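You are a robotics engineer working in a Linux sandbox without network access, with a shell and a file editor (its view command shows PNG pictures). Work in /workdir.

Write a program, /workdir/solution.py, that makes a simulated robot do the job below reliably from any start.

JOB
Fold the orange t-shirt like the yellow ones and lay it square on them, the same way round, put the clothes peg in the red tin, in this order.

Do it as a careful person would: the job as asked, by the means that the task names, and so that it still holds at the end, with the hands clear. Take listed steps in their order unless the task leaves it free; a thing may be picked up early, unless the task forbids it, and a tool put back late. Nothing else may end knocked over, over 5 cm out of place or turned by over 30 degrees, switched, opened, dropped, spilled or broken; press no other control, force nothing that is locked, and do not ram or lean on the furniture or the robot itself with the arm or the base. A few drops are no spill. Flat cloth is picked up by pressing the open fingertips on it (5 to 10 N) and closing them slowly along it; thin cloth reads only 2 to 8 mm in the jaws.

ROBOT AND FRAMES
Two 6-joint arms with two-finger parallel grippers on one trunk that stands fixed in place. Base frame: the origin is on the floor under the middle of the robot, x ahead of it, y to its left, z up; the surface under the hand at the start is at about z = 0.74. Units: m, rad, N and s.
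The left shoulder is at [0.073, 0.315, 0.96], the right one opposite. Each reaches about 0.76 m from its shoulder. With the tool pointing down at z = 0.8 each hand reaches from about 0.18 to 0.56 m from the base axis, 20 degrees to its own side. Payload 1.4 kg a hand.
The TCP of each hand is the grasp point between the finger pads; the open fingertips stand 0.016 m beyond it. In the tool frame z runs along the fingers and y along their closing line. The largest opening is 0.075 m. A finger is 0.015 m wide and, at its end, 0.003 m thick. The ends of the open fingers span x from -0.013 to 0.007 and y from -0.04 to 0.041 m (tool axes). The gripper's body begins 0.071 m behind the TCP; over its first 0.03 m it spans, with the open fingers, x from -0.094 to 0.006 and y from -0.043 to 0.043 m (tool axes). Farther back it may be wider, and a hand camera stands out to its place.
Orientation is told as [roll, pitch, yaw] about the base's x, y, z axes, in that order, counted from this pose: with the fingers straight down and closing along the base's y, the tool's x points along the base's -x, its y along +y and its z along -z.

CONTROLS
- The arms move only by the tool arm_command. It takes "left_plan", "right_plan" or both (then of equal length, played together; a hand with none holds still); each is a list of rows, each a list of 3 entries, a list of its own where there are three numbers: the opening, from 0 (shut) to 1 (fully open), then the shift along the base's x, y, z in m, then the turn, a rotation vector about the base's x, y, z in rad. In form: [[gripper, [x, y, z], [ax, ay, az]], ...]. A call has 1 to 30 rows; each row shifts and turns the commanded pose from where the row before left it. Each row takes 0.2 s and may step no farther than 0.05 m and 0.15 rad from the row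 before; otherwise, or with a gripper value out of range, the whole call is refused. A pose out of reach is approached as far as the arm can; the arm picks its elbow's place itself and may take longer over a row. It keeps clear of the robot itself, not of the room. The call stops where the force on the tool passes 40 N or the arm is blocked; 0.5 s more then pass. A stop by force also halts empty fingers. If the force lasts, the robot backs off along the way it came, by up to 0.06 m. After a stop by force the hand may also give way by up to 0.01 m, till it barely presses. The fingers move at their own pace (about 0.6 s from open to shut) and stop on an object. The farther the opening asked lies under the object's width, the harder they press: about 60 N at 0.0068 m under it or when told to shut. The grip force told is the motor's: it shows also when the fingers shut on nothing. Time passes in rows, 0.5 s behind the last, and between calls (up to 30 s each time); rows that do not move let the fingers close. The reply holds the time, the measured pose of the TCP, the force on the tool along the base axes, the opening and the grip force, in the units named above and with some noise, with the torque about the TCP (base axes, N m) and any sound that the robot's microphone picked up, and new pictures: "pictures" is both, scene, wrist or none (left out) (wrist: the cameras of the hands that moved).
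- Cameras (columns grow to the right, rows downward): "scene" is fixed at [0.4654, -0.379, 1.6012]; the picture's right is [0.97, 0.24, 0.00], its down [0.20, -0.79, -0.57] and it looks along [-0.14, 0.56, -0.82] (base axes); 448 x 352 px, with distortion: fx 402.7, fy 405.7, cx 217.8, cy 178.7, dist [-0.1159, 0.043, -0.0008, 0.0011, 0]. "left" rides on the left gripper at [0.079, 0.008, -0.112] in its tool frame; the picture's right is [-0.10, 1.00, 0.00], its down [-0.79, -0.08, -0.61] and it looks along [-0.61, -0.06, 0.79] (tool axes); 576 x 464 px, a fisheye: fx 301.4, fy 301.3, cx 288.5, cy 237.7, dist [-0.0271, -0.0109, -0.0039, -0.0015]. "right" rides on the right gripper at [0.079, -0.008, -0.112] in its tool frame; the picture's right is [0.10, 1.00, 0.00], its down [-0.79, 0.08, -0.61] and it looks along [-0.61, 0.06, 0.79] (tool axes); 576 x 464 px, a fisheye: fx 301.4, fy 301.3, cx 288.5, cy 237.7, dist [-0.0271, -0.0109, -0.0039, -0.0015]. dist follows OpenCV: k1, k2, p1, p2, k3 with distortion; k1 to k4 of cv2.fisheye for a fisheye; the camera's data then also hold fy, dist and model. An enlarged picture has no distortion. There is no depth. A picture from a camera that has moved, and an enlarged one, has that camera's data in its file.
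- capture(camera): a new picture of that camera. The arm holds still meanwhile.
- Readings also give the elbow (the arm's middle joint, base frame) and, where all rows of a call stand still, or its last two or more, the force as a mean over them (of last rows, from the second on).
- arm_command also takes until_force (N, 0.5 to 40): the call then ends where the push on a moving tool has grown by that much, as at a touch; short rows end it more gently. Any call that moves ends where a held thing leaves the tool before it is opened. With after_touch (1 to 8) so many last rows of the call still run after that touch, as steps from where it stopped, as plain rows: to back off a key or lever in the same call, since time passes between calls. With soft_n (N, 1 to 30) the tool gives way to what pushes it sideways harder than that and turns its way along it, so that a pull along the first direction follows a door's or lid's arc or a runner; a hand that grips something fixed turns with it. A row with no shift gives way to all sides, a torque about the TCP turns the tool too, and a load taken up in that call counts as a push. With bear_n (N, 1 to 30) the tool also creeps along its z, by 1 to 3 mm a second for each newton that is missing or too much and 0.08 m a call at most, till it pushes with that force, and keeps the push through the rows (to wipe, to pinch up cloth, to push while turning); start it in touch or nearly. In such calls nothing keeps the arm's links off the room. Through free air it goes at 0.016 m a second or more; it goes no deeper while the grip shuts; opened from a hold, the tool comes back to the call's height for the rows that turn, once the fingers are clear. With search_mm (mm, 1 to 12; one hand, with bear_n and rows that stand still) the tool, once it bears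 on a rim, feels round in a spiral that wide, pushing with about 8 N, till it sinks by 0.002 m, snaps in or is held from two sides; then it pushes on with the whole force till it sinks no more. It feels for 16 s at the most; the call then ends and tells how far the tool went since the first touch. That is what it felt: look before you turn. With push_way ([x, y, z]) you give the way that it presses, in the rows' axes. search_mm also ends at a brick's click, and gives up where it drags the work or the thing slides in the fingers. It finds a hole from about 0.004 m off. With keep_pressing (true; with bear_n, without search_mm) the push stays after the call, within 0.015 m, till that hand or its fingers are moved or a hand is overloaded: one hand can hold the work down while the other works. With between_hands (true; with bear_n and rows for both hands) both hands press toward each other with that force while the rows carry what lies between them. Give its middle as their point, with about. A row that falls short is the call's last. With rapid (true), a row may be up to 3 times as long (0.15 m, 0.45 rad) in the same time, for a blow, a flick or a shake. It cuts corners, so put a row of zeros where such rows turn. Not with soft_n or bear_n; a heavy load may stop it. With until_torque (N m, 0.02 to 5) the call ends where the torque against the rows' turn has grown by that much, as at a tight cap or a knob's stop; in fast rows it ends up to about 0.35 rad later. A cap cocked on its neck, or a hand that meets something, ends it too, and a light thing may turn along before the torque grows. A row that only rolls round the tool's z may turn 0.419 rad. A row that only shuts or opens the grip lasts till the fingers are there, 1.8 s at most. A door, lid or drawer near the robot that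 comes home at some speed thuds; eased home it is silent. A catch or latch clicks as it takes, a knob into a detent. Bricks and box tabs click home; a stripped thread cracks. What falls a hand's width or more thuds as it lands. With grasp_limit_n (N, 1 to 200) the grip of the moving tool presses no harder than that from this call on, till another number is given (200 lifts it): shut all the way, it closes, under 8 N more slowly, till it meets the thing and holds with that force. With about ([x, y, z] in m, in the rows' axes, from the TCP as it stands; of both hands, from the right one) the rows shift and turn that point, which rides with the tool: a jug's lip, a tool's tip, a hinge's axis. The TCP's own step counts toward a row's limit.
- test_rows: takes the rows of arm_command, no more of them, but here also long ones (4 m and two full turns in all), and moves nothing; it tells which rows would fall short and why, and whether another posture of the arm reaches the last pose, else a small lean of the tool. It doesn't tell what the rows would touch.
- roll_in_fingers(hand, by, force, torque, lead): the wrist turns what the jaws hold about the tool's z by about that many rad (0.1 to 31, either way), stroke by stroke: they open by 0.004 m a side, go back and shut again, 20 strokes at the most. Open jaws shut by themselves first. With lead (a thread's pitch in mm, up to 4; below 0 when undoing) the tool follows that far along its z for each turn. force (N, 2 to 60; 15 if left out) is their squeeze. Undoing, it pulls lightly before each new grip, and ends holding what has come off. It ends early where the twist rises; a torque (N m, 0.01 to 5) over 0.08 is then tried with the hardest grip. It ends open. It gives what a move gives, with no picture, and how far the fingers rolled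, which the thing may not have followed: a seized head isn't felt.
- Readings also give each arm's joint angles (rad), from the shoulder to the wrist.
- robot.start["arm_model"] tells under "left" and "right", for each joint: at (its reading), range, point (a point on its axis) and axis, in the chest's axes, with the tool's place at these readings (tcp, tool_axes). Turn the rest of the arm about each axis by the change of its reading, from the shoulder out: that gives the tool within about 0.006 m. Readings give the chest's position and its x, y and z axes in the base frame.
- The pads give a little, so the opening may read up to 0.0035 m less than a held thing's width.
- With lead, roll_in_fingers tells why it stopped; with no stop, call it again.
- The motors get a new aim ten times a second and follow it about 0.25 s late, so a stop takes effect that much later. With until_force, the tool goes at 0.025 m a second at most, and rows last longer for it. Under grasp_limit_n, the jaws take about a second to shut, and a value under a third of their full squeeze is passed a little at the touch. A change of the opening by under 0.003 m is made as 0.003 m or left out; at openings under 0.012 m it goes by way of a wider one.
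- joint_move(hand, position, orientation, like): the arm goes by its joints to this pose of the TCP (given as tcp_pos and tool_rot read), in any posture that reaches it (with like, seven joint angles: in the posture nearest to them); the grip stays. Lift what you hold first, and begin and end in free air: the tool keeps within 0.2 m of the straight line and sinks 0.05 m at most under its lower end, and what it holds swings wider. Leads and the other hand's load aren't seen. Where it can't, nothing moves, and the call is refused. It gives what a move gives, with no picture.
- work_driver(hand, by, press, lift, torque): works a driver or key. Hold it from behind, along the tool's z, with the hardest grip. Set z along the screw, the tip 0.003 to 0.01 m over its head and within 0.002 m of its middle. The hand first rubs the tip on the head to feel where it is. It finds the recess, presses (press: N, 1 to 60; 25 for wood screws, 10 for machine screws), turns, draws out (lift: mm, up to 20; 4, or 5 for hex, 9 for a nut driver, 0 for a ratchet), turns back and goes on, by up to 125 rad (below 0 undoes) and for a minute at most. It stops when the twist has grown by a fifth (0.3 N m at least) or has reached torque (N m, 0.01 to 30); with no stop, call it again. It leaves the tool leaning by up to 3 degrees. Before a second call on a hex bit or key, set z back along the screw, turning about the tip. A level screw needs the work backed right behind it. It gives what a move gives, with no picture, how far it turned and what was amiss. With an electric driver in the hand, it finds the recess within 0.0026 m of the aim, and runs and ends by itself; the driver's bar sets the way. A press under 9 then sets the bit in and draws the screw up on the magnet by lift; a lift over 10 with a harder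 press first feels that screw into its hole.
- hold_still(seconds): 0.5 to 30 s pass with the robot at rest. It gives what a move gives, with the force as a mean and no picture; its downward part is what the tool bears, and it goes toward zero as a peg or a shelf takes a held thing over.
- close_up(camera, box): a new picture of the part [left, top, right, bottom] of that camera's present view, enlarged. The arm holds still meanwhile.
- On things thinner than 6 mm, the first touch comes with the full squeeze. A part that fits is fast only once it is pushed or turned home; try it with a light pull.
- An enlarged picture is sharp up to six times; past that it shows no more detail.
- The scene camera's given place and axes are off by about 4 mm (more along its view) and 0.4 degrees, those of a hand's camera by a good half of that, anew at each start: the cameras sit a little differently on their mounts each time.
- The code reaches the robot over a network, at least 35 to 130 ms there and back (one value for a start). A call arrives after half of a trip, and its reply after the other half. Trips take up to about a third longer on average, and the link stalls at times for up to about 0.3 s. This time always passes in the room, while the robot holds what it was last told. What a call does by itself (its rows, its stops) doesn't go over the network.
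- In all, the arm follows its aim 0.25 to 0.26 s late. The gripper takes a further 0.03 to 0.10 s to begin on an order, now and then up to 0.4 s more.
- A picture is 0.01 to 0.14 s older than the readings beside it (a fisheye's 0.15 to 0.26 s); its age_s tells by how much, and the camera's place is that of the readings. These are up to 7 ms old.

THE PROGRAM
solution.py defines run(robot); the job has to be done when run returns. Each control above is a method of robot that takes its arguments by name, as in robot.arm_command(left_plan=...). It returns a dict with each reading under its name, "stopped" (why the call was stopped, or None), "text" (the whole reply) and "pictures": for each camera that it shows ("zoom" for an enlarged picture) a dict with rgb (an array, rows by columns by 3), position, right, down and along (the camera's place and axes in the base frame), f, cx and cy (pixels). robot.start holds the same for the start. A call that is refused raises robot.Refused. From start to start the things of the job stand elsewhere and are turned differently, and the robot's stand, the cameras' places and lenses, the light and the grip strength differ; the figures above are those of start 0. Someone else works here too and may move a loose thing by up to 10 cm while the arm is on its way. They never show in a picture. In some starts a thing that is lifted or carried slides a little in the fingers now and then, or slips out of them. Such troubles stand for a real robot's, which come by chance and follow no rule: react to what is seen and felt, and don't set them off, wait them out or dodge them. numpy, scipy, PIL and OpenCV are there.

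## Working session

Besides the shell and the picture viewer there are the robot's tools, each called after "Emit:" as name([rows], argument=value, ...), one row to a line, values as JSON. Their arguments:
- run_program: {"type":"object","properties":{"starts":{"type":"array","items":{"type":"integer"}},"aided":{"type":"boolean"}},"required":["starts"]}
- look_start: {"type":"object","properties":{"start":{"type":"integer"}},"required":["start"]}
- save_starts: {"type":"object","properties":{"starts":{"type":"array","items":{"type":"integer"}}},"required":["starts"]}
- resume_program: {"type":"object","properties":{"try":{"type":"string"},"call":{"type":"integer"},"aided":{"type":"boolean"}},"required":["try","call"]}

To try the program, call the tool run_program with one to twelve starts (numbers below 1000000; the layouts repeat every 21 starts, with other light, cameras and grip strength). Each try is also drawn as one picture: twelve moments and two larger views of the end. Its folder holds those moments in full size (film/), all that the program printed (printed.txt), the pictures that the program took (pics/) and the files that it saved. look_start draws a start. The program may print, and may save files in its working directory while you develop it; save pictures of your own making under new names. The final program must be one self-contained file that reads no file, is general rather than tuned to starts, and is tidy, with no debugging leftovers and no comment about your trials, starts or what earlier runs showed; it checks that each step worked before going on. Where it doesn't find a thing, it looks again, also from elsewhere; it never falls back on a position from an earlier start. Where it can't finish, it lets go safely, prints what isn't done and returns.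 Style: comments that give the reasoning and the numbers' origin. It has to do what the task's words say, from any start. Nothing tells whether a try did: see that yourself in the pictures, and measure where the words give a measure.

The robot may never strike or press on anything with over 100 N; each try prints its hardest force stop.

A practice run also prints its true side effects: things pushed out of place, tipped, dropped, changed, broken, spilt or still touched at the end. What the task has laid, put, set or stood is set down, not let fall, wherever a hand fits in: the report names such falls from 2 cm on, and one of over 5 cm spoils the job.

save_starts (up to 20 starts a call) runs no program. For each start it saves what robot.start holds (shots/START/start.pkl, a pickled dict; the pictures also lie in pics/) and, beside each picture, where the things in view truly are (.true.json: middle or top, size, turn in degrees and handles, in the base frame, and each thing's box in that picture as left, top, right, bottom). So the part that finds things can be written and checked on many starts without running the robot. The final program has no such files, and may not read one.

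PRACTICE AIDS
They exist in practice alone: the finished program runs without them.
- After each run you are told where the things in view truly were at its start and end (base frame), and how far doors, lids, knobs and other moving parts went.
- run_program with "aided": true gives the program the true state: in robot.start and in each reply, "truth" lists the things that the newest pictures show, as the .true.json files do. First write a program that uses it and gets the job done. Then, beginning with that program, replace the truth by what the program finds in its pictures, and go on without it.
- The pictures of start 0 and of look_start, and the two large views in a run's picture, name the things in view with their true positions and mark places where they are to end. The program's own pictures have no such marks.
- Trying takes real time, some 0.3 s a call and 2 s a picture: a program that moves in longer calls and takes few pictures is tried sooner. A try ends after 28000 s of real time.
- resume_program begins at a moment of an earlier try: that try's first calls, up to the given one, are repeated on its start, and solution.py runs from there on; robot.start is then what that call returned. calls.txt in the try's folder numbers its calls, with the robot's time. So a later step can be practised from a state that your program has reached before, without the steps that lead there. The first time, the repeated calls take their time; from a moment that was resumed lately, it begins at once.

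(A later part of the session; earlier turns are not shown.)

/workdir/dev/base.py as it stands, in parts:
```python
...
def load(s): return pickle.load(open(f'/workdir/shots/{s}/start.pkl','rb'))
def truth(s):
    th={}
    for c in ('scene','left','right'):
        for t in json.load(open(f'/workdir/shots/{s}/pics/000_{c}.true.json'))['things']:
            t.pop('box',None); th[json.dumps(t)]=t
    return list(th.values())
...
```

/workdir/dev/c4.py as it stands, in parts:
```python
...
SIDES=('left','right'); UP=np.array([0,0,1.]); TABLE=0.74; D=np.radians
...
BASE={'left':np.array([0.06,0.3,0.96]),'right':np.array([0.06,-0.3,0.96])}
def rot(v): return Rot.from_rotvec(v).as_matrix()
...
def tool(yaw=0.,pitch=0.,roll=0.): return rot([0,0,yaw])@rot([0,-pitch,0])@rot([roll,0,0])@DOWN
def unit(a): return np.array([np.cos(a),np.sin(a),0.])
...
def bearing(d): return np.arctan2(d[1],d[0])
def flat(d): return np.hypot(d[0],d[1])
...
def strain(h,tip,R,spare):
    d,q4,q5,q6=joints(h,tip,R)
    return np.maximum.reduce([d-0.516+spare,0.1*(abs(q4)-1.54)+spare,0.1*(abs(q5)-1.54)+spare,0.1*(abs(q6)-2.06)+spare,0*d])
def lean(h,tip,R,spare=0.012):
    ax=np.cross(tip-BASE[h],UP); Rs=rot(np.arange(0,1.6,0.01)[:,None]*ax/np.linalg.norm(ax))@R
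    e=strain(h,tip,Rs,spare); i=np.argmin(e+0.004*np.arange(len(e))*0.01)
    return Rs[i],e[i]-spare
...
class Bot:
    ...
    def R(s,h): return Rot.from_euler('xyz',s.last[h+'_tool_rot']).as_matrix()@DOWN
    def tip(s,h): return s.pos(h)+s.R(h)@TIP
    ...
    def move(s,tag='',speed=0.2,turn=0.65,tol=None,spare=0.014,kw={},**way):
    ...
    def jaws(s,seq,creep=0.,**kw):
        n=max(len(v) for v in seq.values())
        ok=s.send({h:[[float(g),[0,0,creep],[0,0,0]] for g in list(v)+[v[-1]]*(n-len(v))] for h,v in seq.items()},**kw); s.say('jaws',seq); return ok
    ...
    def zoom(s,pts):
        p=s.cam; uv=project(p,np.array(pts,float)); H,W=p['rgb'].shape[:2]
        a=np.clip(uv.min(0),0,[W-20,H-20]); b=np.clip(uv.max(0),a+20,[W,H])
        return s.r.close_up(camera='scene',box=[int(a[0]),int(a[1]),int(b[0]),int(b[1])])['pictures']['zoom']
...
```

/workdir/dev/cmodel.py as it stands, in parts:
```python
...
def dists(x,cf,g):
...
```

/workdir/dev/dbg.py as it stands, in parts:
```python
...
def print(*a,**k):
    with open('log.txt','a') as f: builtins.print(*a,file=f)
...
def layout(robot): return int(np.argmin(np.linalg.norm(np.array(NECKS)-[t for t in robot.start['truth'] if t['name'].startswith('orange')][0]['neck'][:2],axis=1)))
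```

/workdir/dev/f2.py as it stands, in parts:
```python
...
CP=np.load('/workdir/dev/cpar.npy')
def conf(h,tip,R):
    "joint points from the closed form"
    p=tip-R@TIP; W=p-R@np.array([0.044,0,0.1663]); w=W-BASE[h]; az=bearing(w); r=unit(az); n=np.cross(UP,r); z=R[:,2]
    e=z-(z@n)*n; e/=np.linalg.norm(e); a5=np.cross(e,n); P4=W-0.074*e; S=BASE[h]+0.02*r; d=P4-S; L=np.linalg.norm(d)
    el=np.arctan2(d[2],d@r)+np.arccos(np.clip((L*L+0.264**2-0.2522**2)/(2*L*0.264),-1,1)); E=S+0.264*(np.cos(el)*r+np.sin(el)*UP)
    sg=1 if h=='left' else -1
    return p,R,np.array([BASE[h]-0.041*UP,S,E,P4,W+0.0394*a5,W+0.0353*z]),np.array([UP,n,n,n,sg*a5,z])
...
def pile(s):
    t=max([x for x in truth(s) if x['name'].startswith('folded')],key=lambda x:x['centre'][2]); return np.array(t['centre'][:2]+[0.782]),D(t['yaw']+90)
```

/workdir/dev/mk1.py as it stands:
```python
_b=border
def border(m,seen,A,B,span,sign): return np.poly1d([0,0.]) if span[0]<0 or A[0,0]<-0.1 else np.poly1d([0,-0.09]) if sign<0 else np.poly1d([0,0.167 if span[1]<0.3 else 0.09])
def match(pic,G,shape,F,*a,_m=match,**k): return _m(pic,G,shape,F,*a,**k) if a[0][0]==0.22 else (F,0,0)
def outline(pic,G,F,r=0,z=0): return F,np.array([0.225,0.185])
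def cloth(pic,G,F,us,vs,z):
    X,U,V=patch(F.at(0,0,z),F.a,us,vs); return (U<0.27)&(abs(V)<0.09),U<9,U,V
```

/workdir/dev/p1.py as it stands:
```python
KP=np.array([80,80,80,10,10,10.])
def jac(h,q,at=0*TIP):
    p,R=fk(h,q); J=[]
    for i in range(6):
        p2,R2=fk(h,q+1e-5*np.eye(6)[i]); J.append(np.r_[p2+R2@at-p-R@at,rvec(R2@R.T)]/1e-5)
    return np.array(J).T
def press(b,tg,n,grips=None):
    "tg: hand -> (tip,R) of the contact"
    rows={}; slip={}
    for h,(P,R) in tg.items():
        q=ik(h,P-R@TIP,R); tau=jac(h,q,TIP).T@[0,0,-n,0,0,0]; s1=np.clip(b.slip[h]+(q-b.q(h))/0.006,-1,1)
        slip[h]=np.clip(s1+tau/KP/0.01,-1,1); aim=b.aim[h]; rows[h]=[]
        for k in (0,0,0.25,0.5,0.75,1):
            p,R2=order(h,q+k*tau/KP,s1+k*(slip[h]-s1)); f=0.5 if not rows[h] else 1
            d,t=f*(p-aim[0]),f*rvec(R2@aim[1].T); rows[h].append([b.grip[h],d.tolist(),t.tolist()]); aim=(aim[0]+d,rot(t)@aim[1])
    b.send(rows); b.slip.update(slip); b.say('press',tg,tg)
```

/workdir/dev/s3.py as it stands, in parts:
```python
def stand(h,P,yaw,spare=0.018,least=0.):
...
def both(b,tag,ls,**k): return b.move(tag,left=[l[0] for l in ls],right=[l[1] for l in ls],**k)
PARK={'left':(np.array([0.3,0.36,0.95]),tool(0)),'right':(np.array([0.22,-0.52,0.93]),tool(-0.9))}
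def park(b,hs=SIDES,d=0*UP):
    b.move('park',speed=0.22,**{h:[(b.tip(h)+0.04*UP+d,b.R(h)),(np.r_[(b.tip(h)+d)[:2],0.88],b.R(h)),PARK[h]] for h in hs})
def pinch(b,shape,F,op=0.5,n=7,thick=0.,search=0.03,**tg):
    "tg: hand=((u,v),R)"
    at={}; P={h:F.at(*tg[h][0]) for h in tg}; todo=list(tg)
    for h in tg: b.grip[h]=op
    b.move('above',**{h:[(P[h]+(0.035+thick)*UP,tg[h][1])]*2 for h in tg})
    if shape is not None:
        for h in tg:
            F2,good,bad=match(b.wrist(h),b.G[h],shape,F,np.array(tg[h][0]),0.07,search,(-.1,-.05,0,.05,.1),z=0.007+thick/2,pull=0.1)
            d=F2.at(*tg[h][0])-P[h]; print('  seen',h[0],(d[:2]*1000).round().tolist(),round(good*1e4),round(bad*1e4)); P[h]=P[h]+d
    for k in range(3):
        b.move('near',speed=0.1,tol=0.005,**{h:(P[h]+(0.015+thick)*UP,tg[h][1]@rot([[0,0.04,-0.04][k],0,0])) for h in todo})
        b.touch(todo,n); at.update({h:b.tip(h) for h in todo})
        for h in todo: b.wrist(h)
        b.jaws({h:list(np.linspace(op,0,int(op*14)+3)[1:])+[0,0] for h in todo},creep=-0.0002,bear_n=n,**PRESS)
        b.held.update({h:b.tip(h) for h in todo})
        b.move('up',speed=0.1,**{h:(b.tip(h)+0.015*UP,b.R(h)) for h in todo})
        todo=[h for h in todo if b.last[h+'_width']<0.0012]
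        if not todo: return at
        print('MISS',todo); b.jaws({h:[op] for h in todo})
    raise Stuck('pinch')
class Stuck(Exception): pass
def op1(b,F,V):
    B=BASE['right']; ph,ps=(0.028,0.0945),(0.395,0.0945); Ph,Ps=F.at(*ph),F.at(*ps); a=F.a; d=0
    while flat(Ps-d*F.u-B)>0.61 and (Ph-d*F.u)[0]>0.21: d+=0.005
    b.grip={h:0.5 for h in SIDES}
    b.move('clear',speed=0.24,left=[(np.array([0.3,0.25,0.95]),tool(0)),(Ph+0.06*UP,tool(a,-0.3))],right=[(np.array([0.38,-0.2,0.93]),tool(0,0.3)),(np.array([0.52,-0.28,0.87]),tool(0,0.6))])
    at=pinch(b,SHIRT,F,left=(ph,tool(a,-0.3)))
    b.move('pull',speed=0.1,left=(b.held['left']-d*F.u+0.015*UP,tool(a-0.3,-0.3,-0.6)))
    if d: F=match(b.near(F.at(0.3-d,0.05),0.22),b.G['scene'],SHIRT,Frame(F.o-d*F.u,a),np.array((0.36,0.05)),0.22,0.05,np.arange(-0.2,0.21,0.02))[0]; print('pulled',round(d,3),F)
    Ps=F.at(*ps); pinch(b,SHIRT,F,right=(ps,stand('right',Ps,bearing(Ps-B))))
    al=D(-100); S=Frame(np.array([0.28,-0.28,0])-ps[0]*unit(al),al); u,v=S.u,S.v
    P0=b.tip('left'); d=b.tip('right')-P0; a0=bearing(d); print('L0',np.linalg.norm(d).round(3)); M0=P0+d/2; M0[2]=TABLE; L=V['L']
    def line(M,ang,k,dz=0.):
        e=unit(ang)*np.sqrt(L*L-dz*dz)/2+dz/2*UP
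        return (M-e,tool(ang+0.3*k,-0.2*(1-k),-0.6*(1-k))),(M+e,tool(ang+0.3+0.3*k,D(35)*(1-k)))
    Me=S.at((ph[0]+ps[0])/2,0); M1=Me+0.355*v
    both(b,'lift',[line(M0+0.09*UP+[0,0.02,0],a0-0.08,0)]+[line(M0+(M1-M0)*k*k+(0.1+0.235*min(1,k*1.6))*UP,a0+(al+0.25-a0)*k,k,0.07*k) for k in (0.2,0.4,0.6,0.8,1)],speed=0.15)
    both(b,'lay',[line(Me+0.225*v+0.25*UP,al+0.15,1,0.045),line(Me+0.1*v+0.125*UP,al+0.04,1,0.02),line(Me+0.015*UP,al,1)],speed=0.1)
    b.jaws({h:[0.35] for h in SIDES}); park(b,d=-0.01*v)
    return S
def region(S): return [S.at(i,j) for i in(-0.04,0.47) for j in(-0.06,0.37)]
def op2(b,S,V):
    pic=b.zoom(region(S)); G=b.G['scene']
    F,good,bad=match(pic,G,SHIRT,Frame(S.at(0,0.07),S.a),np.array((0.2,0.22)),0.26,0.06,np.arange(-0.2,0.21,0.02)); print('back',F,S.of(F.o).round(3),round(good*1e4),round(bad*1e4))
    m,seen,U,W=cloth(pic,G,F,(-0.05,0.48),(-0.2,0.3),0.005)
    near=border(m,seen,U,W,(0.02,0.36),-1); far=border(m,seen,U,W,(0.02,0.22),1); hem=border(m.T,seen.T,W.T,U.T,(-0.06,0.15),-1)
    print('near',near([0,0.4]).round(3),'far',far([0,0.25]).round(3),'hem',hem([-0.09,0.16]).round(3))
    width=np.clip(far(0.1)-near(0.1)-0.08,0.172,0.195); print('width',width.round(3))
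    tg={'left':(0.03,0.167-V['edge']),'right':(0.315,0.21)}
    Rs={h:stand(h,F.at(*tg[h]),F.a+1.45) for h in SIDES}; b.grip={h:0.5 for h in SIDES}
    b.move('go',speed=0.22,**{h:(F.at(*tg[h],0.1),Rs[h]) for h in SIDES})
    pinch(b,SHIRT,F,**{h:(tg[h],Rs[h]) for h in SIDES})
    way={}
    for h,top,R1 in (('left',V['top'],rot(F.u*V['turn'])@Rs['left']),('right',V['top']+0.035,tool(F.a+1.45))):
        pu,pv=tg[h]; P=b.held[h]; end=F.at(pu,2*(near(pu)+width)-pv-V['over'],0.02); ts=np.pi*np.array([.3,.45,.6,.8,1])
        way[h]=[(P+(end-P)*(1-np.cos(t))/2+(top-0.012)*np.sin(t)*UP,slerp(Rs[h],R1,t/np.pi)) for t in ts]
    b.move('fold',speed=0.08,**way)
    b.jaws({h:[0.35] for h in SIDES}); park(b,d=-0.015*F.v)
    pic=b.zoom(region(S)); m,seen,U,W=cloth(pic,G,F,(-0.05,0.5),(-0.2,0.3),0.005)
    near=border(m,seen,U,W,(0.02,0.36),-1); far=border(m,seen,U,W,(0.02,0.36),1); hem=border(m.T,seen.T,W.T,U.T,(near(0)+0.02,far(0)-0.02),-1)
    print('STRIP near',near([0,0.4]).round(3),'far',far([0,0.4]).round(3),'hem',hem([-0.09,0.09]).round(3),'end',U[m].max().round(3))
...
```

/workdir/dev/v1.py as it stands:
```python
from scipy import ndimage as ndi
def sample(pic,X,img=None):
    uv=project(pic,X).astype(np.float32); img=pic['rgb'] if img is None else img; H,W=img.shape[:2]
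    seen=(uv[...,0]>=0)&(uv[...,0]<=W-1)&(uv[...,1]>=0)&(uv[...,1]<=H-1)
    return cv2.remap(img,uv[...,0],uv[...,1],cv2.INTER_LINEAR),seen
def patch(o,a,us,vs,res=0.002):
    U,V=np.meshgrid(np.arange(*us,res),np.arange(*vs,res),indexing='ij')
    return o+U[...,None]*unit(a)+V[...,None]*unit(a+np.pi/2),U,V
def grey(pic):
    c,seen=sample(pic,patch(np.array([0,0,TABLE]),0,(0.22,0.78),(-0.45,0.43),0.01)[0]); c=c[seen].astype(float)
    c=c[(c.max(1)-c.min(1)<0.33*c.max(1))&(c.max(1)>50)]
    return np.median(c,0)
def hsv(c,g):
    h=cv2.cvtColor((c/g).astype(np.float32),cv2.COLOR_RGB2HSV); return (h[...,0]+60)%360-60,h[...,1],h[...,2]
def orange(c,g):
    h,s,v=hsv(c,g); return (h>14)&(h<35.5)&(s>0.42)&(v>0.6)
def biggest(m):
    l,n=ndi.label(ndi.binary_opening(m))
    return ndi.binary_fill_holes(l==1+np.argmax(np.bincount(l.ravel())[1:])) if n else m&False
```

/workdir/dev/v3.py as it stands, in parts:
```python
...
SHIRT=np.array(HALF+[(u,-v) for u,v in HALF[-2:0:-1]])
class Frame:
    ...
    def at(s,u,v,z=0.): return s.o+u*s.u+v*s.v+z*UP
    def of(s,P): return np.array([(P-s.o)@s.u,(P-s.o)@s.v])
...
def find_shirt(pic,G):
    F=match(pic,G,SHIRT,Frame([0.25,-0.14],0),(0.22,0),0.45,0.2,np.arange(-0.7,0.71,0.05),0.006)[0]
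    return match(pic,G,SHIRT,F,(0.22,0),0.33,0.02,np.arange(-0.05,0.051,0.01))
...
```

```bash
cd /workdir/dev; cat > o11.py <<'E'
from base import load,truth
from c4 import *
exec(open('v1.py').read()); exec(open('v3.py').read())
for n in range(21):
    t=max([t for t in truth(n) if t['name'].startswith('folded')],key=lambda t:t['centre'][2]); T=Frame(t['centre'],D(t['yaw']+90))
    out=[]
    for z in (0.25,0.2):
      for u in np.arange(0.25,-0.1,-0.005):
        P=T.at(u,-0.05,z); R,e=lean('right',P,tool(T.a+np.pi/2,0.6),0.012)
        if e<=-0.0119: out+=[round(u,3),round(np.degrees(np.arccos(-R[2,2])))]; break
    P=T.at(-0.09,-0.05,0.06); R,e=lean('right',P,tool(T.a+np.pi/2,0.3),0.012)
    print(n,T,out,'end lean',round(np.degrees(np.arccos(-R[2,2]))),'left az-axis',round(np.degrees(bearing(T.at(-0.09,0.05)-BASE['left'])-T.a)))
E
python3 o11.py; cat f2.py | head -40
```

```text
0 F(0.304,0.364,10.0) [np.float64(0.175), 95, np.float64(0.175), 91] end lean 33 left az-axis 24
1 F(0.341,0.342,-16.0) [np.float64(0.25), 73, np.float64(0.25), 69] end lean 38 left az-axis 45
2 F(0.284,0.352,1.0) [np.float64(0.25), 91, np.float64(0.25), 87] end lean 32 left az-axis 36
3 F(0.292,0.279,11.0) [np.float64(0.25), 83, np.float64(0.25), 79] end lean 17 left az-axis -6
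4 F(0.336,0.309,2.0) [np.float64(0.245), 94, np.float64(0.245), 90] end lean 25 left az-axis 15
5 F(0.286,0.307,-5.0) [np.float64(0.25), 69, np.float64(0.25), 65] end lean 24 left az-axis 30
6 F(0.305,0.282,8.0) [np.float64(0.25), 83, np.float64(0.25), 80] end lean 17 left az-axis -1
7 F(0.356,0.293,6.0) [np.float64(0.22), 91, np.float64(0.22), 88] end lean 23 left az-axis 3
8 F(0.347,0.293,-2.0) [np.float64(0.25), 83, np.float64(0.25), 80] end lean 24 left az-axis 15
9 F(0.304,0.319,7.0) [np.float64(0.24), 96, np.float64(0.24), 92] end lean 24 left az-axis 14
10 F(0.291,0.293,-6.0) [np.float64(0.25), 66, np.float64(0.25), 62] end lean 22 left az-axis 26
11 F(0.314,0.307,-3.0) [np.float64(0.25), 76, np.float64(0.25), 73] end lean 25 left az-axis 23
12 F(0.285,0.295,1.0) [np.float64(0.25), 73, np.float64(0.25), 69] end lean 19 left az-axis 17
13 F(0.364,0.279,5.0) [np.float64(0.23), 91, np.float64(0.235), 94] end lean 21 left az-axis 1
14 F(0.278,0.315,11.0) [np.float64(0.245), 94, np.float64(0.245), 90] end lean 21 left az-axis 10
15 F(0.298,0.367,3.0) [np.float64(0.21), 94, np.float64(0.21), 90] end lean 35 left az-axis 35
16 F(0.280,0.427,2.0) [np.float64(0.15), 99, np.float64(0.15), 94] end lean 49 left az-axis 52
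17 F(0.340,0.304,-11.0) [np.float64(0.25), 71, np.float64(0.25), 67] end lean 29 left az-axis 30
18 F(0.293,0.322,6.0) [np.float64(0.25), 94, np.float64(0.25), 90] end lean 24 left az-axis 18
19 F(0.336,0.322,-4.0) [np.float64(0.25), 86, np.float64(0.25), 82] end lean 30 left az-axis 26
20 F(0.290,0.401,12.0) [np.float64(0.13), 94, np.float64(0.13), 90] end lean 40 left az-axis 33
from base import load,truth
from c3 import *
import cmodel
CP=np.load('/workdir/dev/cpar.npy')
def conf(h,tip,R):
    "joint points from the closed form"
    p=tip-R@TIP; W=p-R@np.array([0.044,0,0.1663]); w=W-BASE[h]; az=bearing(w); r=unit(az); n=np.cross(UP,r); z=R[:,2]
    e=z-(z@n)*n; e/=np.linalg.norm(e); a5=np.cross(e,n); P4=W-0.074*e; S=BASE[h]+0.02*r; d=P4-S; L=np.linalg.norm(d)
    el=np.arctan2(d[2],d@r)+np.arccos(np.clip((L*L+0.264**2-0.2522**2)/(2*L*0.264),-1,1)); E=S+0.264*(np.cos(el)*r+np.sin(el)*UP)
    sg=1 if h=='left' else -1
    return p,R,np.array([BASE[h]-0.041*UP,S,E,P4,W+0.0394*a5,W+0.0353*z]),np.array([UP,n,n,n,sg*a5,z])
def clear(**c):
    cf={}; e={}
    for h,(tip,R) in c.items():
        R,e[h]=lean(h,np.array(tip,float),R); cf[h]=[np.array(a)[None] for a in conf(h,np.array(tip,float),R)]
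    o,S=cmodel.dists(CP,cf,np.zeros(1)); o={k[0]:int(round(float(v[0])*1000)) for k,v in o.items()}
    for h in c:
        o['t'+h[0]]=int(np.degrees(np.arccos(np.clip(-cf[h][1][0][2,2],-1,1))))
        if e[h]>-0.004: o['X'+h[0]]=int(e[h]*1000)
    return o
def fmt(o): return ' '.join(f'{k}{v}' for k,v in o.items())
def pile(s):
    t=max([x for x in truth(s) if x['name'].startswith('folded')],key=lambda x:x['centre'][2]); return np.array(t['centre'][:2]+[0.782]),D(t['yaw']+90)
```

```bash
cd /workdir/dev; python3 - <<'E'
s=open('s3.py').read()
head=s[:s.index('def pinch(')]
open('s4.py','w').write(head+open('p1.py').read()+'''
class Stuck(Exception): pass
def pinch(b,op,least,thick=0.,n=4.5,tries=3,**tg):
    todo=list(tg)
    for h in tg: b.grip[h]=op
    for k in range(tries):
        b.move('above',speed=0.15,**{h:[(tg[h][0]+(0.04+thick)*UP,tg[h][1])]*2+[(tg[h][0]+(0.02+thick)*UP,tg[h][1])] for h in todo})
        press(b,{h:(tg[h][0]+(0.004+thick/2)*UP,tg[h][1]) for h in todo},n+k)
        if not b.jaws({h:list(np.arange(op-0.05,0.15,-0.05))+[0,0,0] for h in todo},creep=-0.0001):
            b.jaws({h:[0,0,0] for h in todo})
        b.move('up',speed=0.1,**{h:(tg[h][0]+0.02*UP,tg[h][1]) for h in todo})
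        todo=[h for h in todo if b.last[h+'_width']<least]
        if not todo or k==tries-1: break
        print('MISS',todo); b.jaws({h:[op] for h in todo})
    if min(b.last[h+'_width'] for h in tg)<0.001: raise Stuck('pinch')
def opA(b,F,V):
    B=BASE['right']; ph,ps=(0.03,V['v0']),(0.4,V['v0']); Ph,Ps=F.at(*ph),F.at(*ps); a=F.a; d=0
    while flat(Ps-d*F.u-B)>0.62 and (Ph-d*F.u)[0]>0.23: d+=0.005
    b.grip={h:0.5 for h in SIDES}; out=np.interp(Ph[0],[0.2,0.3],[-0.6,-0.15])
    b.move('clear',speed=0.24,left=[(np.array([0.3,0.25,0.95]),tool(0)),(Ph+0.06*UP,tool(a,out))],right=[(np.array([0.38,-0.2,0.93]),tool(0,0.3)),(np.array([0.52,-0.28,0.87]),tool(0,0.6))])
    pinch(b,0.5,0.002,left=(Ph,tool(a,out)))
    b.move('pull',speed=0.1,left=(Ph-d*F.u+0.02*UP,tool(a-0.3,min(out,-0.4),-0.5)))
    if d: F=match(b.near(F.at(0.3-d,0.05),0.22),b.G['scene'],SHIRT,Frame(F.o-d*F.u,a),np.array((0.36,0.05)),0.22,0.05,np.arange(-0.2,0.21,0.02))[0]; print('pulled',round(d,3),F)
    Ps=F.at(*ps); Rr=stand('right',Ps,(bearing(Ps-B)+F.a)/2,least=0.4); pinch(b,0.5,0.002,right=(Ps,Rr))
    P0=b.tip('left'); d=b.tip('right')-P0; a0=bearing(d); L=np.linalg.norm(d); print('L0',L.round(3)); M0=P0+d/2; M0[2]=TABLE; L=max(L,0.365)+0.01
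    S=Frame([0.30,0.085],D(-18)); al=S.a
    def line(M,ang,dz=0.,out=0.,roll=0.):
        e=unit(ang)*np.sqrt(L*L-dz*dz)/2+dz/2*UP
        return (M-e,tool(ang,out,roll)),(M+e,tool(ang+0.25,0.55))
    M1=S.at(L/2-0.02,0.02); hr=V['hr']
    both(b,'lift',[line(M0+0.08*UP+[0,0.01,0],a0-0.05,0,min(out,-0.4),-0.4)]+[line(M0+(M1-M0)*k+(0.1+0.25*k)*UP,a0+(al-a0)*k,0.05*k,-0.4*(1-k),-0.4*(1-k)) for k in (0.25,0.5,0.75,1)],speed=0.15)
    def at(v,z,dz=0.,roll=0.): return line(S.at(L/2,v,z),al,dz,0,roll)
    both(b,'lay',[at(-0.04,0.31,0.03),at(-0.125,0.235,0.01,-0.3),at(-0.2,hr+0.005,0,-0.45),at(-0.17,hr,0,-0.35),at(-0.08,0.09,0,-0.1),at(-0.02,0.03),at(0,0.018)],speed=0.1)
    b.jaws({h:[0.35] for h in SIDES}); park(b,d=0.015*S.v)
    return Frame(S.at(-0.03,-0.08),al)
def measure(b,F):
    pic=b.zoom([F.at(i,j) for i in(-0.04,0.5) for j in(-0.15,0.15)]); m,seen,U,W=cloth(pic,b.G['scene'],F,(-0.06,0.52),(-0.2,0.2),0.006)
    near=border(m,seen,U,W,(0.03,0.4),-1); far=border(m,seen,U,W,(0.03,0.4),1); hem=border(m.T,seen.T,W.T,U.T,(near(0)+0.02,far(0)-0.02),-1)
    print('STRIP right',near([0,0.42]).round(3),'left',far([0,0.42]).round(3),'width',(far-near)([0,0.42]).round(3),'hem',hem([-0.09,0.09]).round(3),'end',U[m].max().round(3))
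    mid=(near+far)/2; return Frame(F.at(hem(mid(0)),mid(0)),F.a+np.arctan(mid[1])),(far-near)(0.22)
def opB(b,F,w,T,V):
    pv=w/2-V['in']; uf=0.216; op=V['op']; b.grip={h:op for h in SIDES}
    def pair(Q,u,z,tl,tr,half=pv+0.004,out=0.,twist=0.): return (Q.at(u,half,z),rot(Q.v*out)@tool(Q.a-np.pi/2+twist,D(tl))),(Q.at(u,-half,z),tool(Q.a+np.pi/2,D(tr)))
    both(b,'go',[pair(F,uf,0.12,25,38,0.12),pair(F,uf,0.06,25,38,pv)],speed=0.22)
    l,r=pair(F,uf,0,25,38,pv); pinch(b,op,0.005,thick=0.005,tries=1,left=l,right=r); b.near(F.at(uf,0),0.2)
    both(b,'lift',[pair(F,uf,0.1,25,38),pair(F,uf,0.29,25,42)],speed=0.1); b.near(F.at(uf,0,0.16),0.17)
    top=0.042; h0=top+0.235-op*0.03
    twist=max(0,bearing(T.at(-0.02,0.01)-BASE['left'])-T.a-0.35)
    both(b,'carry',[pair(T,0.13,0.3,15,60)],speed=0.15); b.near(T.at(0.1,0,0.18),0.17)
    end=-0.1145+op*0.025
    both(b,'lay',[pair(T,0.13,h0+0.01,15,60),pair(T,0.08,h0-0.025,15,60),pair(T,0.0,top+0.105,10,60,out=0.15,twist=twist/2),pair(T,end,top+0.025,3,60,out=0.3,twist=twist)],speed=0.08); b.near(T.at(0,0,0.05),0.17)
    b.jaws({h:[0.3,0.45] for h in SIDES})
    both(b,'off',[pair(T,end-0.015,top+0.07,3,60,pv+0.01,out=0.3,twist=twist),pair(T,end,top+0.15,3,60,pv+0.03,out=0.3,twist=twist)],speed=0.1)
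    b.move('away',speed=0.22,right=[(np.array([0.3,-0.2,0.95]),tool(0.5)),PARK['right']],left=[(np.array([0.27,0.3,0.99]),tool(-1.2)),(np.array([0.27,0.02,0.99]),tool(-1.2))])
    pic=b.near(T.at(0,0,0.045),0.17); Q,sz=outline(pic,b.G['scene'],T,z=0.052); print('FINAL',T.of(Q.o).round(3),round(np.degrees(Q.a-T.a)),sz.round(3))
''')
E
cat > e15.py <<'E'
def run(robot):
    b=Bot(robot); lay=layout(robot); k=[1,3,4,6,8,11,13,17,19,2,9,10].index(lay); b.G={c:grey(p) for c,p in robot.start['pictures'].items()}
    V=dict(v0=0.09,hr=[0.155,0.165,0.175][k%3],op=[0.7,1.][k%2]); V['in']=[0.028,0.038][k//2%2]; print(V)
    t=max([t for t in robot.start['truth'] if t['name'].startswith('folded')],key=lambda t:t['centre'][2]); T=Frame(t['centre'],D(t['yaw']+90))
    try:
        F=opA(b,find_shirt(b.cam,b.G['scene'])[0],V); F,w=measure(b,F)
        print('corners',[F.of(np.array(p)).round(3).tolist() for t in things(robot,'orange') for p in t['own_corners']+[t['neck']]])
        opB(b,F,w,T,V)
    except Stuck as e: print('STUCK',e)
E
cat >> mk1.py <<'E'
def measure(b,F): return F,0.18
def things(r,n): return []
E
./mk.sh c4.py dbg.py v1.py v3.py s4.py e15.py; cat > mk2.sh <<'E'
#!/bin/bash
python3 mock.py $1 mk1.py 2>&1 | awk '/TIGHT/{t=$0; getline; if ($0 ~ /TIGHT/) getline; print t, $2; next} /start|unre|Error|time|Trace|line/{print}' | sed 's/  */ /g' | grep -v ": 1[0-9]} "
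E
chmod +x mk2.sh; ./mk2.sh 1,3,4,6,8,11,13,17,19,2,9,10 | head -70
```

```text
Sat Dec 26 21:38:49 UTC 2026
== start 1
 TIGHT {'arms': 1} [[0.47, 0.02, 0.81], [0.43, -0.12, 0.81]] go
 TIGHT {'arms': 3} [[0.47, 0.02, 0.78], [0.43, -0.12, 0.77]] above
 TIGHT {'arms': 3} [[0.47, 0.03, 0.74], [0.41, -0.13, 0.74]] press
 TIGHT {'arms': 3} [[0.47, 0.02, 0.77], [0.43, -0.12, 0.77]] up
 TIGHT {'arms': 3} [[0.47, 0.02, 1.04], [0.43, -0.12, 1.04]] lift
 unreachable left [0.46 0.377 0.988] 0.001
 unreachable left [0.448 0.38 0.98 ] 0.003
 unreachable left [0.436 0.383 0.971] 0.004
 unreachable left [0.426 0.386 0.96 ] 0.003
 unreachable left [0.417 0.389 0.95 ] 0.001
 unreachable left [0.407 0.392 0.94 ] 0.0
 TIGHT {'right': -14, 'arms': -7} [[0.27, 0.43, 0.82], [0.23, 0.29, 0.81]] lay
 TIGHT {'right': -14} [[0.27, 0.43, 0.82], [0.23, 0.29, 0.81]] jaws
 TIGHT {'left': 18, 'right': -11, 'arms': 0} [[0.27, 0.45, 0.94], [0.22, 0.27, 0.93]] off
time 71 calls 32 pics 6
== start 3
 TIGHT {'arms': 5} [[0.21, -0.09, 0.77], [0.57, -0.09, 0.77]] above
 TIGHT {'arms': 7} [[0.21, -0.09, 0.77], [0.57, -0.09, 0.77]] up
 TIGHT {'arms': 1} [[0.47, 0.02, 0.81], [0.43, -0.12, 0.81]] go
 TIGHT {'arms': 3} [[0.47, 0.02, 0.78], [0.43, -0.12, 0.77]] above
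 TIGHT {'arms': 3} [[0.47, 0.03, 0.74], [0.41, -0.13, 0.74]] press
 TIGHT {'arms': 3} [[0.47, 0.02, 0.77], [0.43, -0.12, 0.77]] up
 TIGHT {'arms': 3} [[0.47, 0.02, 1.04], [0.43, -0.12, 1.04]] lift
 TIGHT {'left': -8, 'right': 0} [[0.2, 0.33, 0.82], [0.22, 0.18, 0.81]] lay
 TIGHT {'left': -8, 'right': 0} [[0.2, 0.33, 0.82], [0.22, 0.18, 0.81]] jaws
 TIGHT {'left': -16, 'right': -5} [[0.19, 0.36, 0.95], [0.22, 0.16, 0.94]] off
time 72 calls 31 pics 5
== start 4
 TIGHT {'arms': 6} [[0.47, 0.01, 0.81], [0.43, -0.11, 0.81]] go
 TIGHT {'arms': 6} [[0.47, 0.01, 0.78], [0.43, -0.11, 0.77]] above
 TIGHT {'arms': 1} [[0.46, 0.02, 0.74], [0.42, -0.12, 0.74]] press
 TIGHT {'arms': 0} [[0.46, 0.02, 0.74], [0.42, -0.12, 0.74]] jaws
 TIGHT {'arms': 0} [[0.47, 0.01, 0.77], [0.43, -0.11, 0.77]] up
 TIGHT {'arms': 0} [[0.47, 0.01, 1.04], [0.43, -0.11, 1.04]] lift
 TIGHT {'right': 6} [[0.24, 0.39, 0.94], [0.24, 0.21, 0.94]] off
time 72 calls 32 pics 6
== start 6
 TIGHT {'arms': 6} [[0.47, 0.01, 0.81], [0.43, -0.11, 0.81]] go
 TIGHT {'arms': 6} [[0.47, 0.01, 0.78], [0.43, -0.11, 0.77]] above
 TIGHT {'arms': 1} [[0.46, 0.02, 0.74], [0.42, -0.12, 0.74]] press
 TIGHT {'arms': 0} [[0.46, 0.02, 0.74], [0.42, -0.12, 0.74]] jaws
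 TIGHT {'arms': 0} [[0.47, 0.01, 0.77], [0.43, -0.11, 0.77]] up
 TIGHT {'arms': 0} [[0.47, 0.01, 1.04], [0.43, -0.11, 1.04]] lift
 TIGHT {'left': 9, 'right': 2} [[0.21, 0.33, 0.82], [0.23, 0.2, 0.81]] lay
 TIGHT {'left': 9, 'right': 2} [[0.21, 0.33, 0.82], [0.23, 0.2, 0.81]] jaws
 TIGHT {'left': -1, 'right': -2} [[0.21, 0.35, 0.95], [0.23, 0.17, 0.94]] off
time 72 calls 31 pics 5
== start 8
 TIGHT {'arms': 1} [[0.47, 0.02, 0.81], [0.43, -0.12, 0.81]] go
 TIGHT {'arms': 3} [[0.47, 0.02, 0.78], [0.43, -0.12, 0.77]] above
 TIGHT {'arms': 3} [[0.47, 0.03, 0.74], [0.41, -0.13, 0.74]] press
 TIGHT {'arms': 3} [[0.47, 0.02, 0.77], [0.43, -0.12, 0.77]] up
 TIGHT {'arms': 3} [[0.47, 0.02, 1.04], [0.43, -0.12, 1.04]] lift
 TIGHT {'right': 8} [[0.26, 0.39, 0.94], [0.25, 0.19, 0.94]] off
time 71 calls 31 pics 5
== start 11
 TIGHT {'arms': 2} [[0.28, -0.16, 0.77], [0.6, -0.02, 0.77]] above
 TIGHT {'arms': 1} [[0.47, 0.02, 0.81], [0.43, -0.12, 0.81]] go
 TIGHT {'arms': 3} [[0.47, 0.02, 0.78], [0.43, -0.12, 0.77]] above
 TIGHT {'arms': 3} [[0.47, 0.03, 0.74], [0.41, -0.13, 0.74]] press
 TIGHT {'arms': 3} [[0.47, 0.02, 0.77], [0.43, -0.12, 0.77]] up
 TIGHT {'arms': 3} [[0.47, 0.02, 1.04], [0.43, -0.12, 1.04]] lift
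 TIGHT {'right': -11} [[0.23, 0.38, 0.82], [0.22, 0.23, 0.81]] lay
 TIGHT {'right': -11} [[0.23, 0.38, 0.82], [0.22, 0.23, 0.81]] jaws
 TIGHT {'left': 15, 'right': -11} [[0.23, 0.41, 0.95], [0.22, 0.21, 0.94]] off
time 72 calls 32 pics 6
== start 13
 TIGHT {'arms': 6} [[0.47, 0.01, 0.81], [0.43, -0.11, 0.81]] go
 TIGHT {'arms': 6} [[0.47, 0.01, 0.78], [0.43, -0.11, 0.77]] above
```

```bash
cd /workdir/dev; cat cmodel.py; python3 -c "
import numpy as np; print(np.load('cpar.npy').round(3).tolist())"; cat fitc2.py | head -40; cat o10.py | head -30
```

```text
import numpy as np,pickle,os
# capsules in the tool frame: a(3), b(3), r, mirrored?, n
C0=[([-0.003,0.003,0.012],[0.0,0.035,-0.07],0.012,1,5),([-0.005,0.003,0.012],[-0.06,0.03,-0.07],0.012,1,5),
    ([-0.003,0.038,-0.08],[-0.085,0.038,-0.08],0.018,1,4),([-0.085,0.0,-0.085],[-0.005,0.0,-0.085],0.018,0,3),
    ([-0.044,0,-0.11],[-0.044,0,-0.166],0.04,0,3),([0.079,0,-0.12],[0.075,0,-0.125],0.025,0,2),([0.07,0,-0.125],[-0.01,0,-0.15],0.015,0,4)]
X0=np.r_[np.concatenate([np.r_[a,b,r] for a,b,r,_,_ in C0]),[0.045,0.03,0.045,0.04,0.045,0.05,0.0,0.0,0.0,0.02]]
def spheres(x,h,p,R,P,A,g):
    loc=[];rad=[];op=[]
    for i,(_,_,_,mir,n) in enumerate(C0):
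        a,b,r=x[7*i:7*i+3],x[7*i+3:7*i+6],x[7*i+6]; pts=a+(b-a)*np.linspace(0,1,n)[:,None]
        for s in ((1,-1) if mir else (1,)):
            loc.append(pts*[1,s,1]); rad+=[r]*n; op+=[s*mir*(0.0375 if i<2 else x[-1])]*n
    loc=np.concatenate(loc)[None]+g[:,None,None]*np.array(op)[None,:,None]*[0,1,0]
    S=[p[:,None]+np.einsum('nij,nsj->nsi',R,loc)]
    wr,wo,j4r,far,uar,basr,m,fo,uo,_=x[-10:]
    W=p+R@np.array([-0.044,0,-0.166]); sg=1 if h=='left' else -1
    def seg(a,b,n,r): S.append(a[:,None]+(b-a)[:,None]*np.linspace(0,1,n)[None,:,None]); rad.extend([r]*n)
    seg(W,P[:,4]+A[:,4]*wo*sg,3,wr); seg((P[:,3]+P[:,4])/2,P[:,3],2,j4r); nh=len(rad)
    def off(a,b,o): d=np.cross(b-a,A[:,2]); return o*d/np.linalg.norm(d,axis=1)[:,None]
    o=off(P[:,2],P[:,3],fo); seg(P[:,3]+o,P[:,2]+o,8,far); o=off(P[:,1],P[:,2],uo); seg(P[:,2]+o,P[:,1]+o,8,uar)
    B=P[:,0]*[1,1,0]; seg(B+[0,0,0.87],B+[0,0,0.96],3,basr)
    return np.concatenate(S,1),np.array(rad),nh
def boxd(a,lo,hi):
    e=np.maximum(np.array(lo)-a,a-np.array(hi)); return np.linalg.norm(np.maximum(e,0),axis=-1)+np.minimum(e.max(-1),0)
def dists(x,cf,g):
    out={};S={}
    for h in cf:
        a,r,n=S[h]=spheres(x,h,*cf[h],g)
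        dp=(boxd(a[:,:n],[-0.1,-0.436,0.794],[0.164,0.436,0.858])-r[:n]).min(1)
        ds=(np.linalg.norm(a[:,:n-2,None]-a[:,None,-5:],axis=3)-r[:n-2,None]-r[None,-5:]).min((1,2))
        out[h]=np.minimum(dp,ds)
    if len(cf)==2:
        a,r,_=S['left']; b=S['right'][0]
        d2=(a*a).sum(2)[:,:,None]+(b*b).sum(2)[:,None]-2*a@b.transpose(0,2,1)
        out['arms']=(np.sqrt(np.maximum(d2,0))-r[:,None]-r[None]).min((1,2))-x[-4]
    return out,S
if __name__=='__main__':
    from scipy.optimize import least_squares
    data=pickle.load(open('cdata.pkl','rb'))
    cf={h:[np.array([d[3][h][i] for d in data]) for i in range(4)] for h in('left','right')}
    g=np.array([d[1] for d in data]); lab=np.array([d[2] for d in data]); isl=np.array([d[4]=='left' for d in data])
    def res(x):
        o,_=dists(x,cf,g); db=np.where(isl,o['left'],o['right']); da=o['arms']
        return np.r_[np.where(lab==0,np.minimum(0,np.minimum(da,db)),np.where(lab==1,db,da)),0.15*(x-X0)]
    x=X0
    for fs in (0.02,0.004):
        s=least_squares(res,x,loss='soft_l1',f_scale=fs,max_nfev=30,x_scale=0.01); x=s.x
    print(x[:-10].reshape(-1,7).round(3),x[-10:].round(3)); np.save('cpar.npy',x)
    r=s.fun[:len(data)]
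    for k in 'ABCD':
        rr=np.array([a for a,d in zip(r,data) if d[0]==k and (d[2] or a)]); print(k,len(rr),np.percentile(rr*1000,[0,5,25,50,75,95,100]).round(1))
[0.01, 0.038, 0.017, 0.012, 0.046, -0.064, -0.003, 0.005, 0.009, -0.011, -0.056, 0.048, -0.045, 0.002, 0.001, 0.062, -0.052, -0.106, 0.054, -0.041, 0.005, -0.135, -0.037, -0.138, -0.012, 0.009, -0.076, -0.0, -0.043, 0.003, -0.13, -0.07, 0.009, -0.148, 0.015, 0.097, -0.001, -0.119, 0.079, 0.003, -0.128, 0.006, 0.09, -0.026, -0.106, 0.015, 0.05, -0.153, 0.001, 0.019, 0.054, 0.034, 0.031, 0.076, 0.064, 0.003, 0.035, 0.035, -0.001]
from base import *
from scipy.optimize import least_squares
data=pickle.load(open('cdata.pkl','rb'))
# capsules in tool frame: (a,b,r)
x0=dict(fr=0.008,fx=-0.004,fz=0.010,fbx=-0.02,bx0=-0.01,bx1=-0.075,by=0.03,bz=-0.085,br=0.02,mr=0.035,cx=0.079,cz=-0.118,cr=0.025,sz=-0.15,sr=0.012,wr=0.04,wo=0.0,j4r=0.04,far=0.035,uar=0.04,basr=0.045,px=0.164,pz=0.858,gy=0.5,m=0.005)
N=list(x0); X0=np.array([x0[k] for k in N])
def caps(c,g,p,h):
    P0,R,P,A=c; T=lambda *v:P0+R@np.array(v); w=g*0.0375; L=[]
    for s in(-1,1):
        L+=[(T(p['fx'],s*w,p['fz']),T(p['fbx'],s*(w+0.01),-0.07),p['fr']+0.002)]
        y=s*(p['by']+p['gy']*w)
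        L+=[(T(p['bx0'],y,p['bz']),T(p['bx1'],y,p['bz']),p['br'])]
    for x in (p['bx0'],p['bx1']): L+=[(T(x,-p['by'],p['bz']),T(x,p['by'],p['bz']),p['br'])]
    W=T(-0.044,0,-0.166)
    L+=[(T(-0.044,0,-0.11),W,p['mr'])]
    C=T(p['cx'],0.008*(1 if h=='left' else -1),p['cz'])
    L+=[(C,C+1e-4,p['cr']),(C,T(-0.02,0,p['sz']),p['sr'])]
    L+=[(W,P[4]+A[4]*p['wo']*(1 if h=='left' else -1),p['wr']),(P[3]-0.01*A[3],P[3]+0.01*A[3],p['j4r'])]
    n=len(L)
    L+=[(P[3],P[2],p['far']),(P[2],P[1],p['uar']),(P[0]*[1,1,0]+[0,0,0.87],P[0]*[1,1,0]+[0,0,0.95],p['basr'])]
    t=np.linspace(0,1,7)[:,None]
    pts=np.concatenate([a+(b-a)*t for a,b,r in L]); rs=np.repeat([r for a,b,r in L],7)
    return pts,rs,n*7
def dists(d,p):
    k,g,lab,c,mv=d; ot='left' if mv=='right' else 'right'
    a,ra,n=caps(c[mv],g,p,mv); b,rb,_=caps(c[ot],g,p,ot)
    lo=np.array([-0.1,-0.436,0.794]); hi=np.array([p['px'],0.436,p['pz']])
    e=np.maximum(lo-a[:n],a[:n]-hi); dp=np.linalg.norm(np.maximum(e,0),axis=1)+np.minimum(e.max(1),0)-ra[:n]
    ds=(np.linalg.norm(a[:n,None]-a[None,-7:],axis=2)-ra[:n,None]-ra[None,-7:]).min(1)
    da=np.linalg.norm(a[:,None]-b[None],axis=2)-ra[:,None]-rb[None]-p['m']
    i,j=np.unravel_index(da.argmin(),da.shape)
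    return np.minimum(dp,ds).min(),da.min(),(np.minimum(dp,ds).argmin()//7,i//7,j//7)
def res(x):
    p=dict(zip(N,x)); r=[]
    for d in data:
        db,da,_=dists(d,p); lab=d[2]
        r.append(min(0,db,da) if lab==0 else (db if lab==1 else da))
    w=np.full(len(N),0.1); w[N.index('gy')]=0.003; w[N.index('px')]=w[N.index('pz')]=1
    return np.r_[r,w*(x-X0)]
if __name__=='__main__':
from f2 import *
import itertools
def batch(L,Rr):
    cf={}; ok=1
    for h,c in (('left',L),('right',Rr)):
        cs=[conf(h,*x) for x in c]; cf[h]=[np.array([k[i] for k in cs]) for i in range(4)]; ok=ok*np.array([strain(h,*x,0.012)<=0 for x in c])
    o,_=cmodel.dists(CP,cf,np.zeros(len(L))); return np.where(ok,np.minimum.reduce(list(o.values())),-1)
for al in (-103,):
  a=D(al); u=unit(a); v=np.cross(UP,u); O=np.array([0.225,-0.29,TABLE])-0.41*u
  for wl,wr in ((0.02,0.16),(0.16,0.02)):
    C=list(itertools.product((-100,-80,-60,-40,-20),(-20,0,20,40,60,80),(0,15,30,45),(0,15,30,45))); cs=[]
    for name,(uu,z) in dict(start=(0.03,0.0),mid=(0.03,0.1),top=(0.03,0.19),over=(0.15,0.15),end=(0.25,0.02)).items():
        Pl,Pr=O+uu*u+wl*v+z*UP,O+uu*u+wr*v+z*UP
        cs.append(batch([(Pl,tool(D(c[0]),D(c[2]))) for c in C],[(Pr,tool(D(c[1]),D(c[3]))) for c in C]))
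    cs=np.array(cs).T; print(al,'left at',wl)
    for i in np.argsort(-cs.min(1))[:6]: print(C[i],(cs[i]*1000).round())
    print('best each',(cs.max(0)*1000).round(),[C[i] for i in cs.argmax(0)])
```

```bash
cd /workdir/dev; cat > o12.py <<'E'
from f2 import *
import c4,itertools
exec(open('v1.py').read()); exec(open('v3.py').read())
def batch(L,Rr):
    cf={}; ok=1
    for h,c in (('left',L),('right',Rr)):
        cs=[conf(h,*x) for x in c]; cf[h]=[np.array([k[i] for k in cs]) for i in range(4)]; ok=ok*np.array([strain(h,*x,0.008)<=0 for x in c])
    o,_=cmodel.dists(CP,cf,np.zeros(len(L))+0.1); return np.where(ok,np.minimum.reduce(list(o.values())),-1),o
if __name__=='__main__':
    F=Frame([0.25,0.015],D(-18))
    for pv in (0.052,0.062):
        print('pinch pv',pv,[(tl,tr,int(1000*batch([(F.at(0.216,pv,0.005),tool(F.a-np.pi/2,D(tl)))],[(F.at(0.216,-pv,0.005),tool(F.a+np.pi/2,D(tr)))])[0][0])) for tl in (25,30,35,40) for tr in (35,40)])
    C=list(itertools.product((0,20,40,60),(0,10),(0,15,30),(-15,0,15,30),(45,55,65),(0,20)))
    res=[]
    for n in range(21):
        c,a=pile(n); T=Frame(c,a); cs=[]
        for u,z in ((-0.09,0.067),(-0.095,0.11)):
            cs.append(batch([(T.at(u,0.058,z),rot(T.v*D(o))@tool(a+D(tw-90),D(tl))) for tw,tl,o,*_ in C],[(T.at(u,-0.058,z),rot(T.v*D(o))@tool(a+D(90+tw),D(tr))) for *_,tw,tr,o in C])[0])
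        r=np.min(cs,0); res.append(r); cost=np.array([abs(c[0])+abs(c[3])+c[1]+0.5*c[2]+0.5*c[5]+0.3*c[4] for c in C])+1e4*np.maximum(0.02-r,0)
        i=cost.argmin(); print(n,T,C[i],int(r[i]*1000))
    res=np.array(res)
    for i in np.argsort(-np.percentile(res,15,axis=0))[:4]: print(C[i],(res[:,i]*1000).astype(int).tolist())
E
python3 o12.py
```

```text
pinch pv 0.052 [(25, 35, 2), (25, 40, 5), (30, 35, 0), (30, 40, -2), (35, 35, -10), (35, 40, -3), (40, 35, -3), (40, 40, 5)]
pinch pv 0.062 [(25, 35, -1), (25, 40, 6), (30, 35, -1), (30, 40, 9), (35, 35, 6), (35, 40, 16), (40, 35, 16), (40, 40, 25)]
0 F(0.304,0.364,10.0) (60, 0, 30, 0, 45, 20) 16
1 F(0.341,0.342,-16.0) (20, 0, 0, 15, 55, 20) 21
2 F(0.284,0.352,1.0) (0, 0, 30, 15, 45, 20) -6
3 F(0.292,0.279,11.0) (60, 0, 30, 15, 45, 0) 8
4 F(0.336,0.309,2.0) (0, 0, 15, 0, 55, 0) 19
5 F(0.286,0.307,-5.0) (0, 0, 0, 30, 45, 20) -6
6 F(0.305,0.282,8.0) (60, 0, 30, 15, 65, 0) 17
7 F(0.356,0.293,6.0) (0, 0, 0, 0, 55, 0) 26
8 F(0.347,0.293,-2.0) (0, 0, 0, 0, 55, 0) 23
9 F(0.304,0.319,7.0) (60, 0, 30, 15, 45, 20) 16
10 F(0.291,0.293,-6.0) (0, 0, 0, 30, 45, 20) -4
11 F(0.314,0.307,-3.0) (0, 10, 15, 30, 65, 0) 18
12 F(0.285,0.295,1.0) (0, 0, 30, 15, 45, 20) -5
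13 F(0.364,0.279,5.0) (0, 0, 0, 0, 55, 0) 26
14 F(0.278,0.315,11.0) (60, 0, 30, 0, 45, 20) -5
15 F(0.298,0.367,3.0) (60, 0, 30, 30, 55, 0) 12
16 F(0.280,0.427,2.0) (20, 0, 15, 30, 65, 0) -8
17 F(0.340,0.304,-11.0) (0, 0, 0, 15, 65, 20) 21
18 F(0.293,0.322,6.0) (60, 0, 30, 30, 45, 0) 8
19 F(0.336,0.322,-4.0) (0, 0, 0, 0, 55, 20) 21
20 F(0.290,0.401,12.0) (0, 0, 30, 15, 55, 0) 10
(60, 0, 30, 30, 65, 20) [16, 16, -5, 8, 16, -9, 16, 16, 16, 16, -5, 16, -5, 16, -5, 8, -1000, 16, 8, 16, -1000]
(60, 10, 30, 30, 65, 20) [15, 17, -5, 5, 17, -9, 16, 17, 17, 15, -5, 16, -5, 17, -6, 8, -1000, 17, 6, 17, -1000]
(60, 10, 30, 30, 55, 0) [15, 22, -4, 5, 24, -10, 16, 24, 24, 15, -7, 17, -3, 24, -6, 11, -1000, 24, 6, 24, -1000]
(60, 0, 30, 30, 55, 0) [16, 22, -4, 8, 28, -10, 17, 28, 28, 16, -7, 17, -3, 28, -5, 12, -1000, 28, 8, 28, -1000]
```

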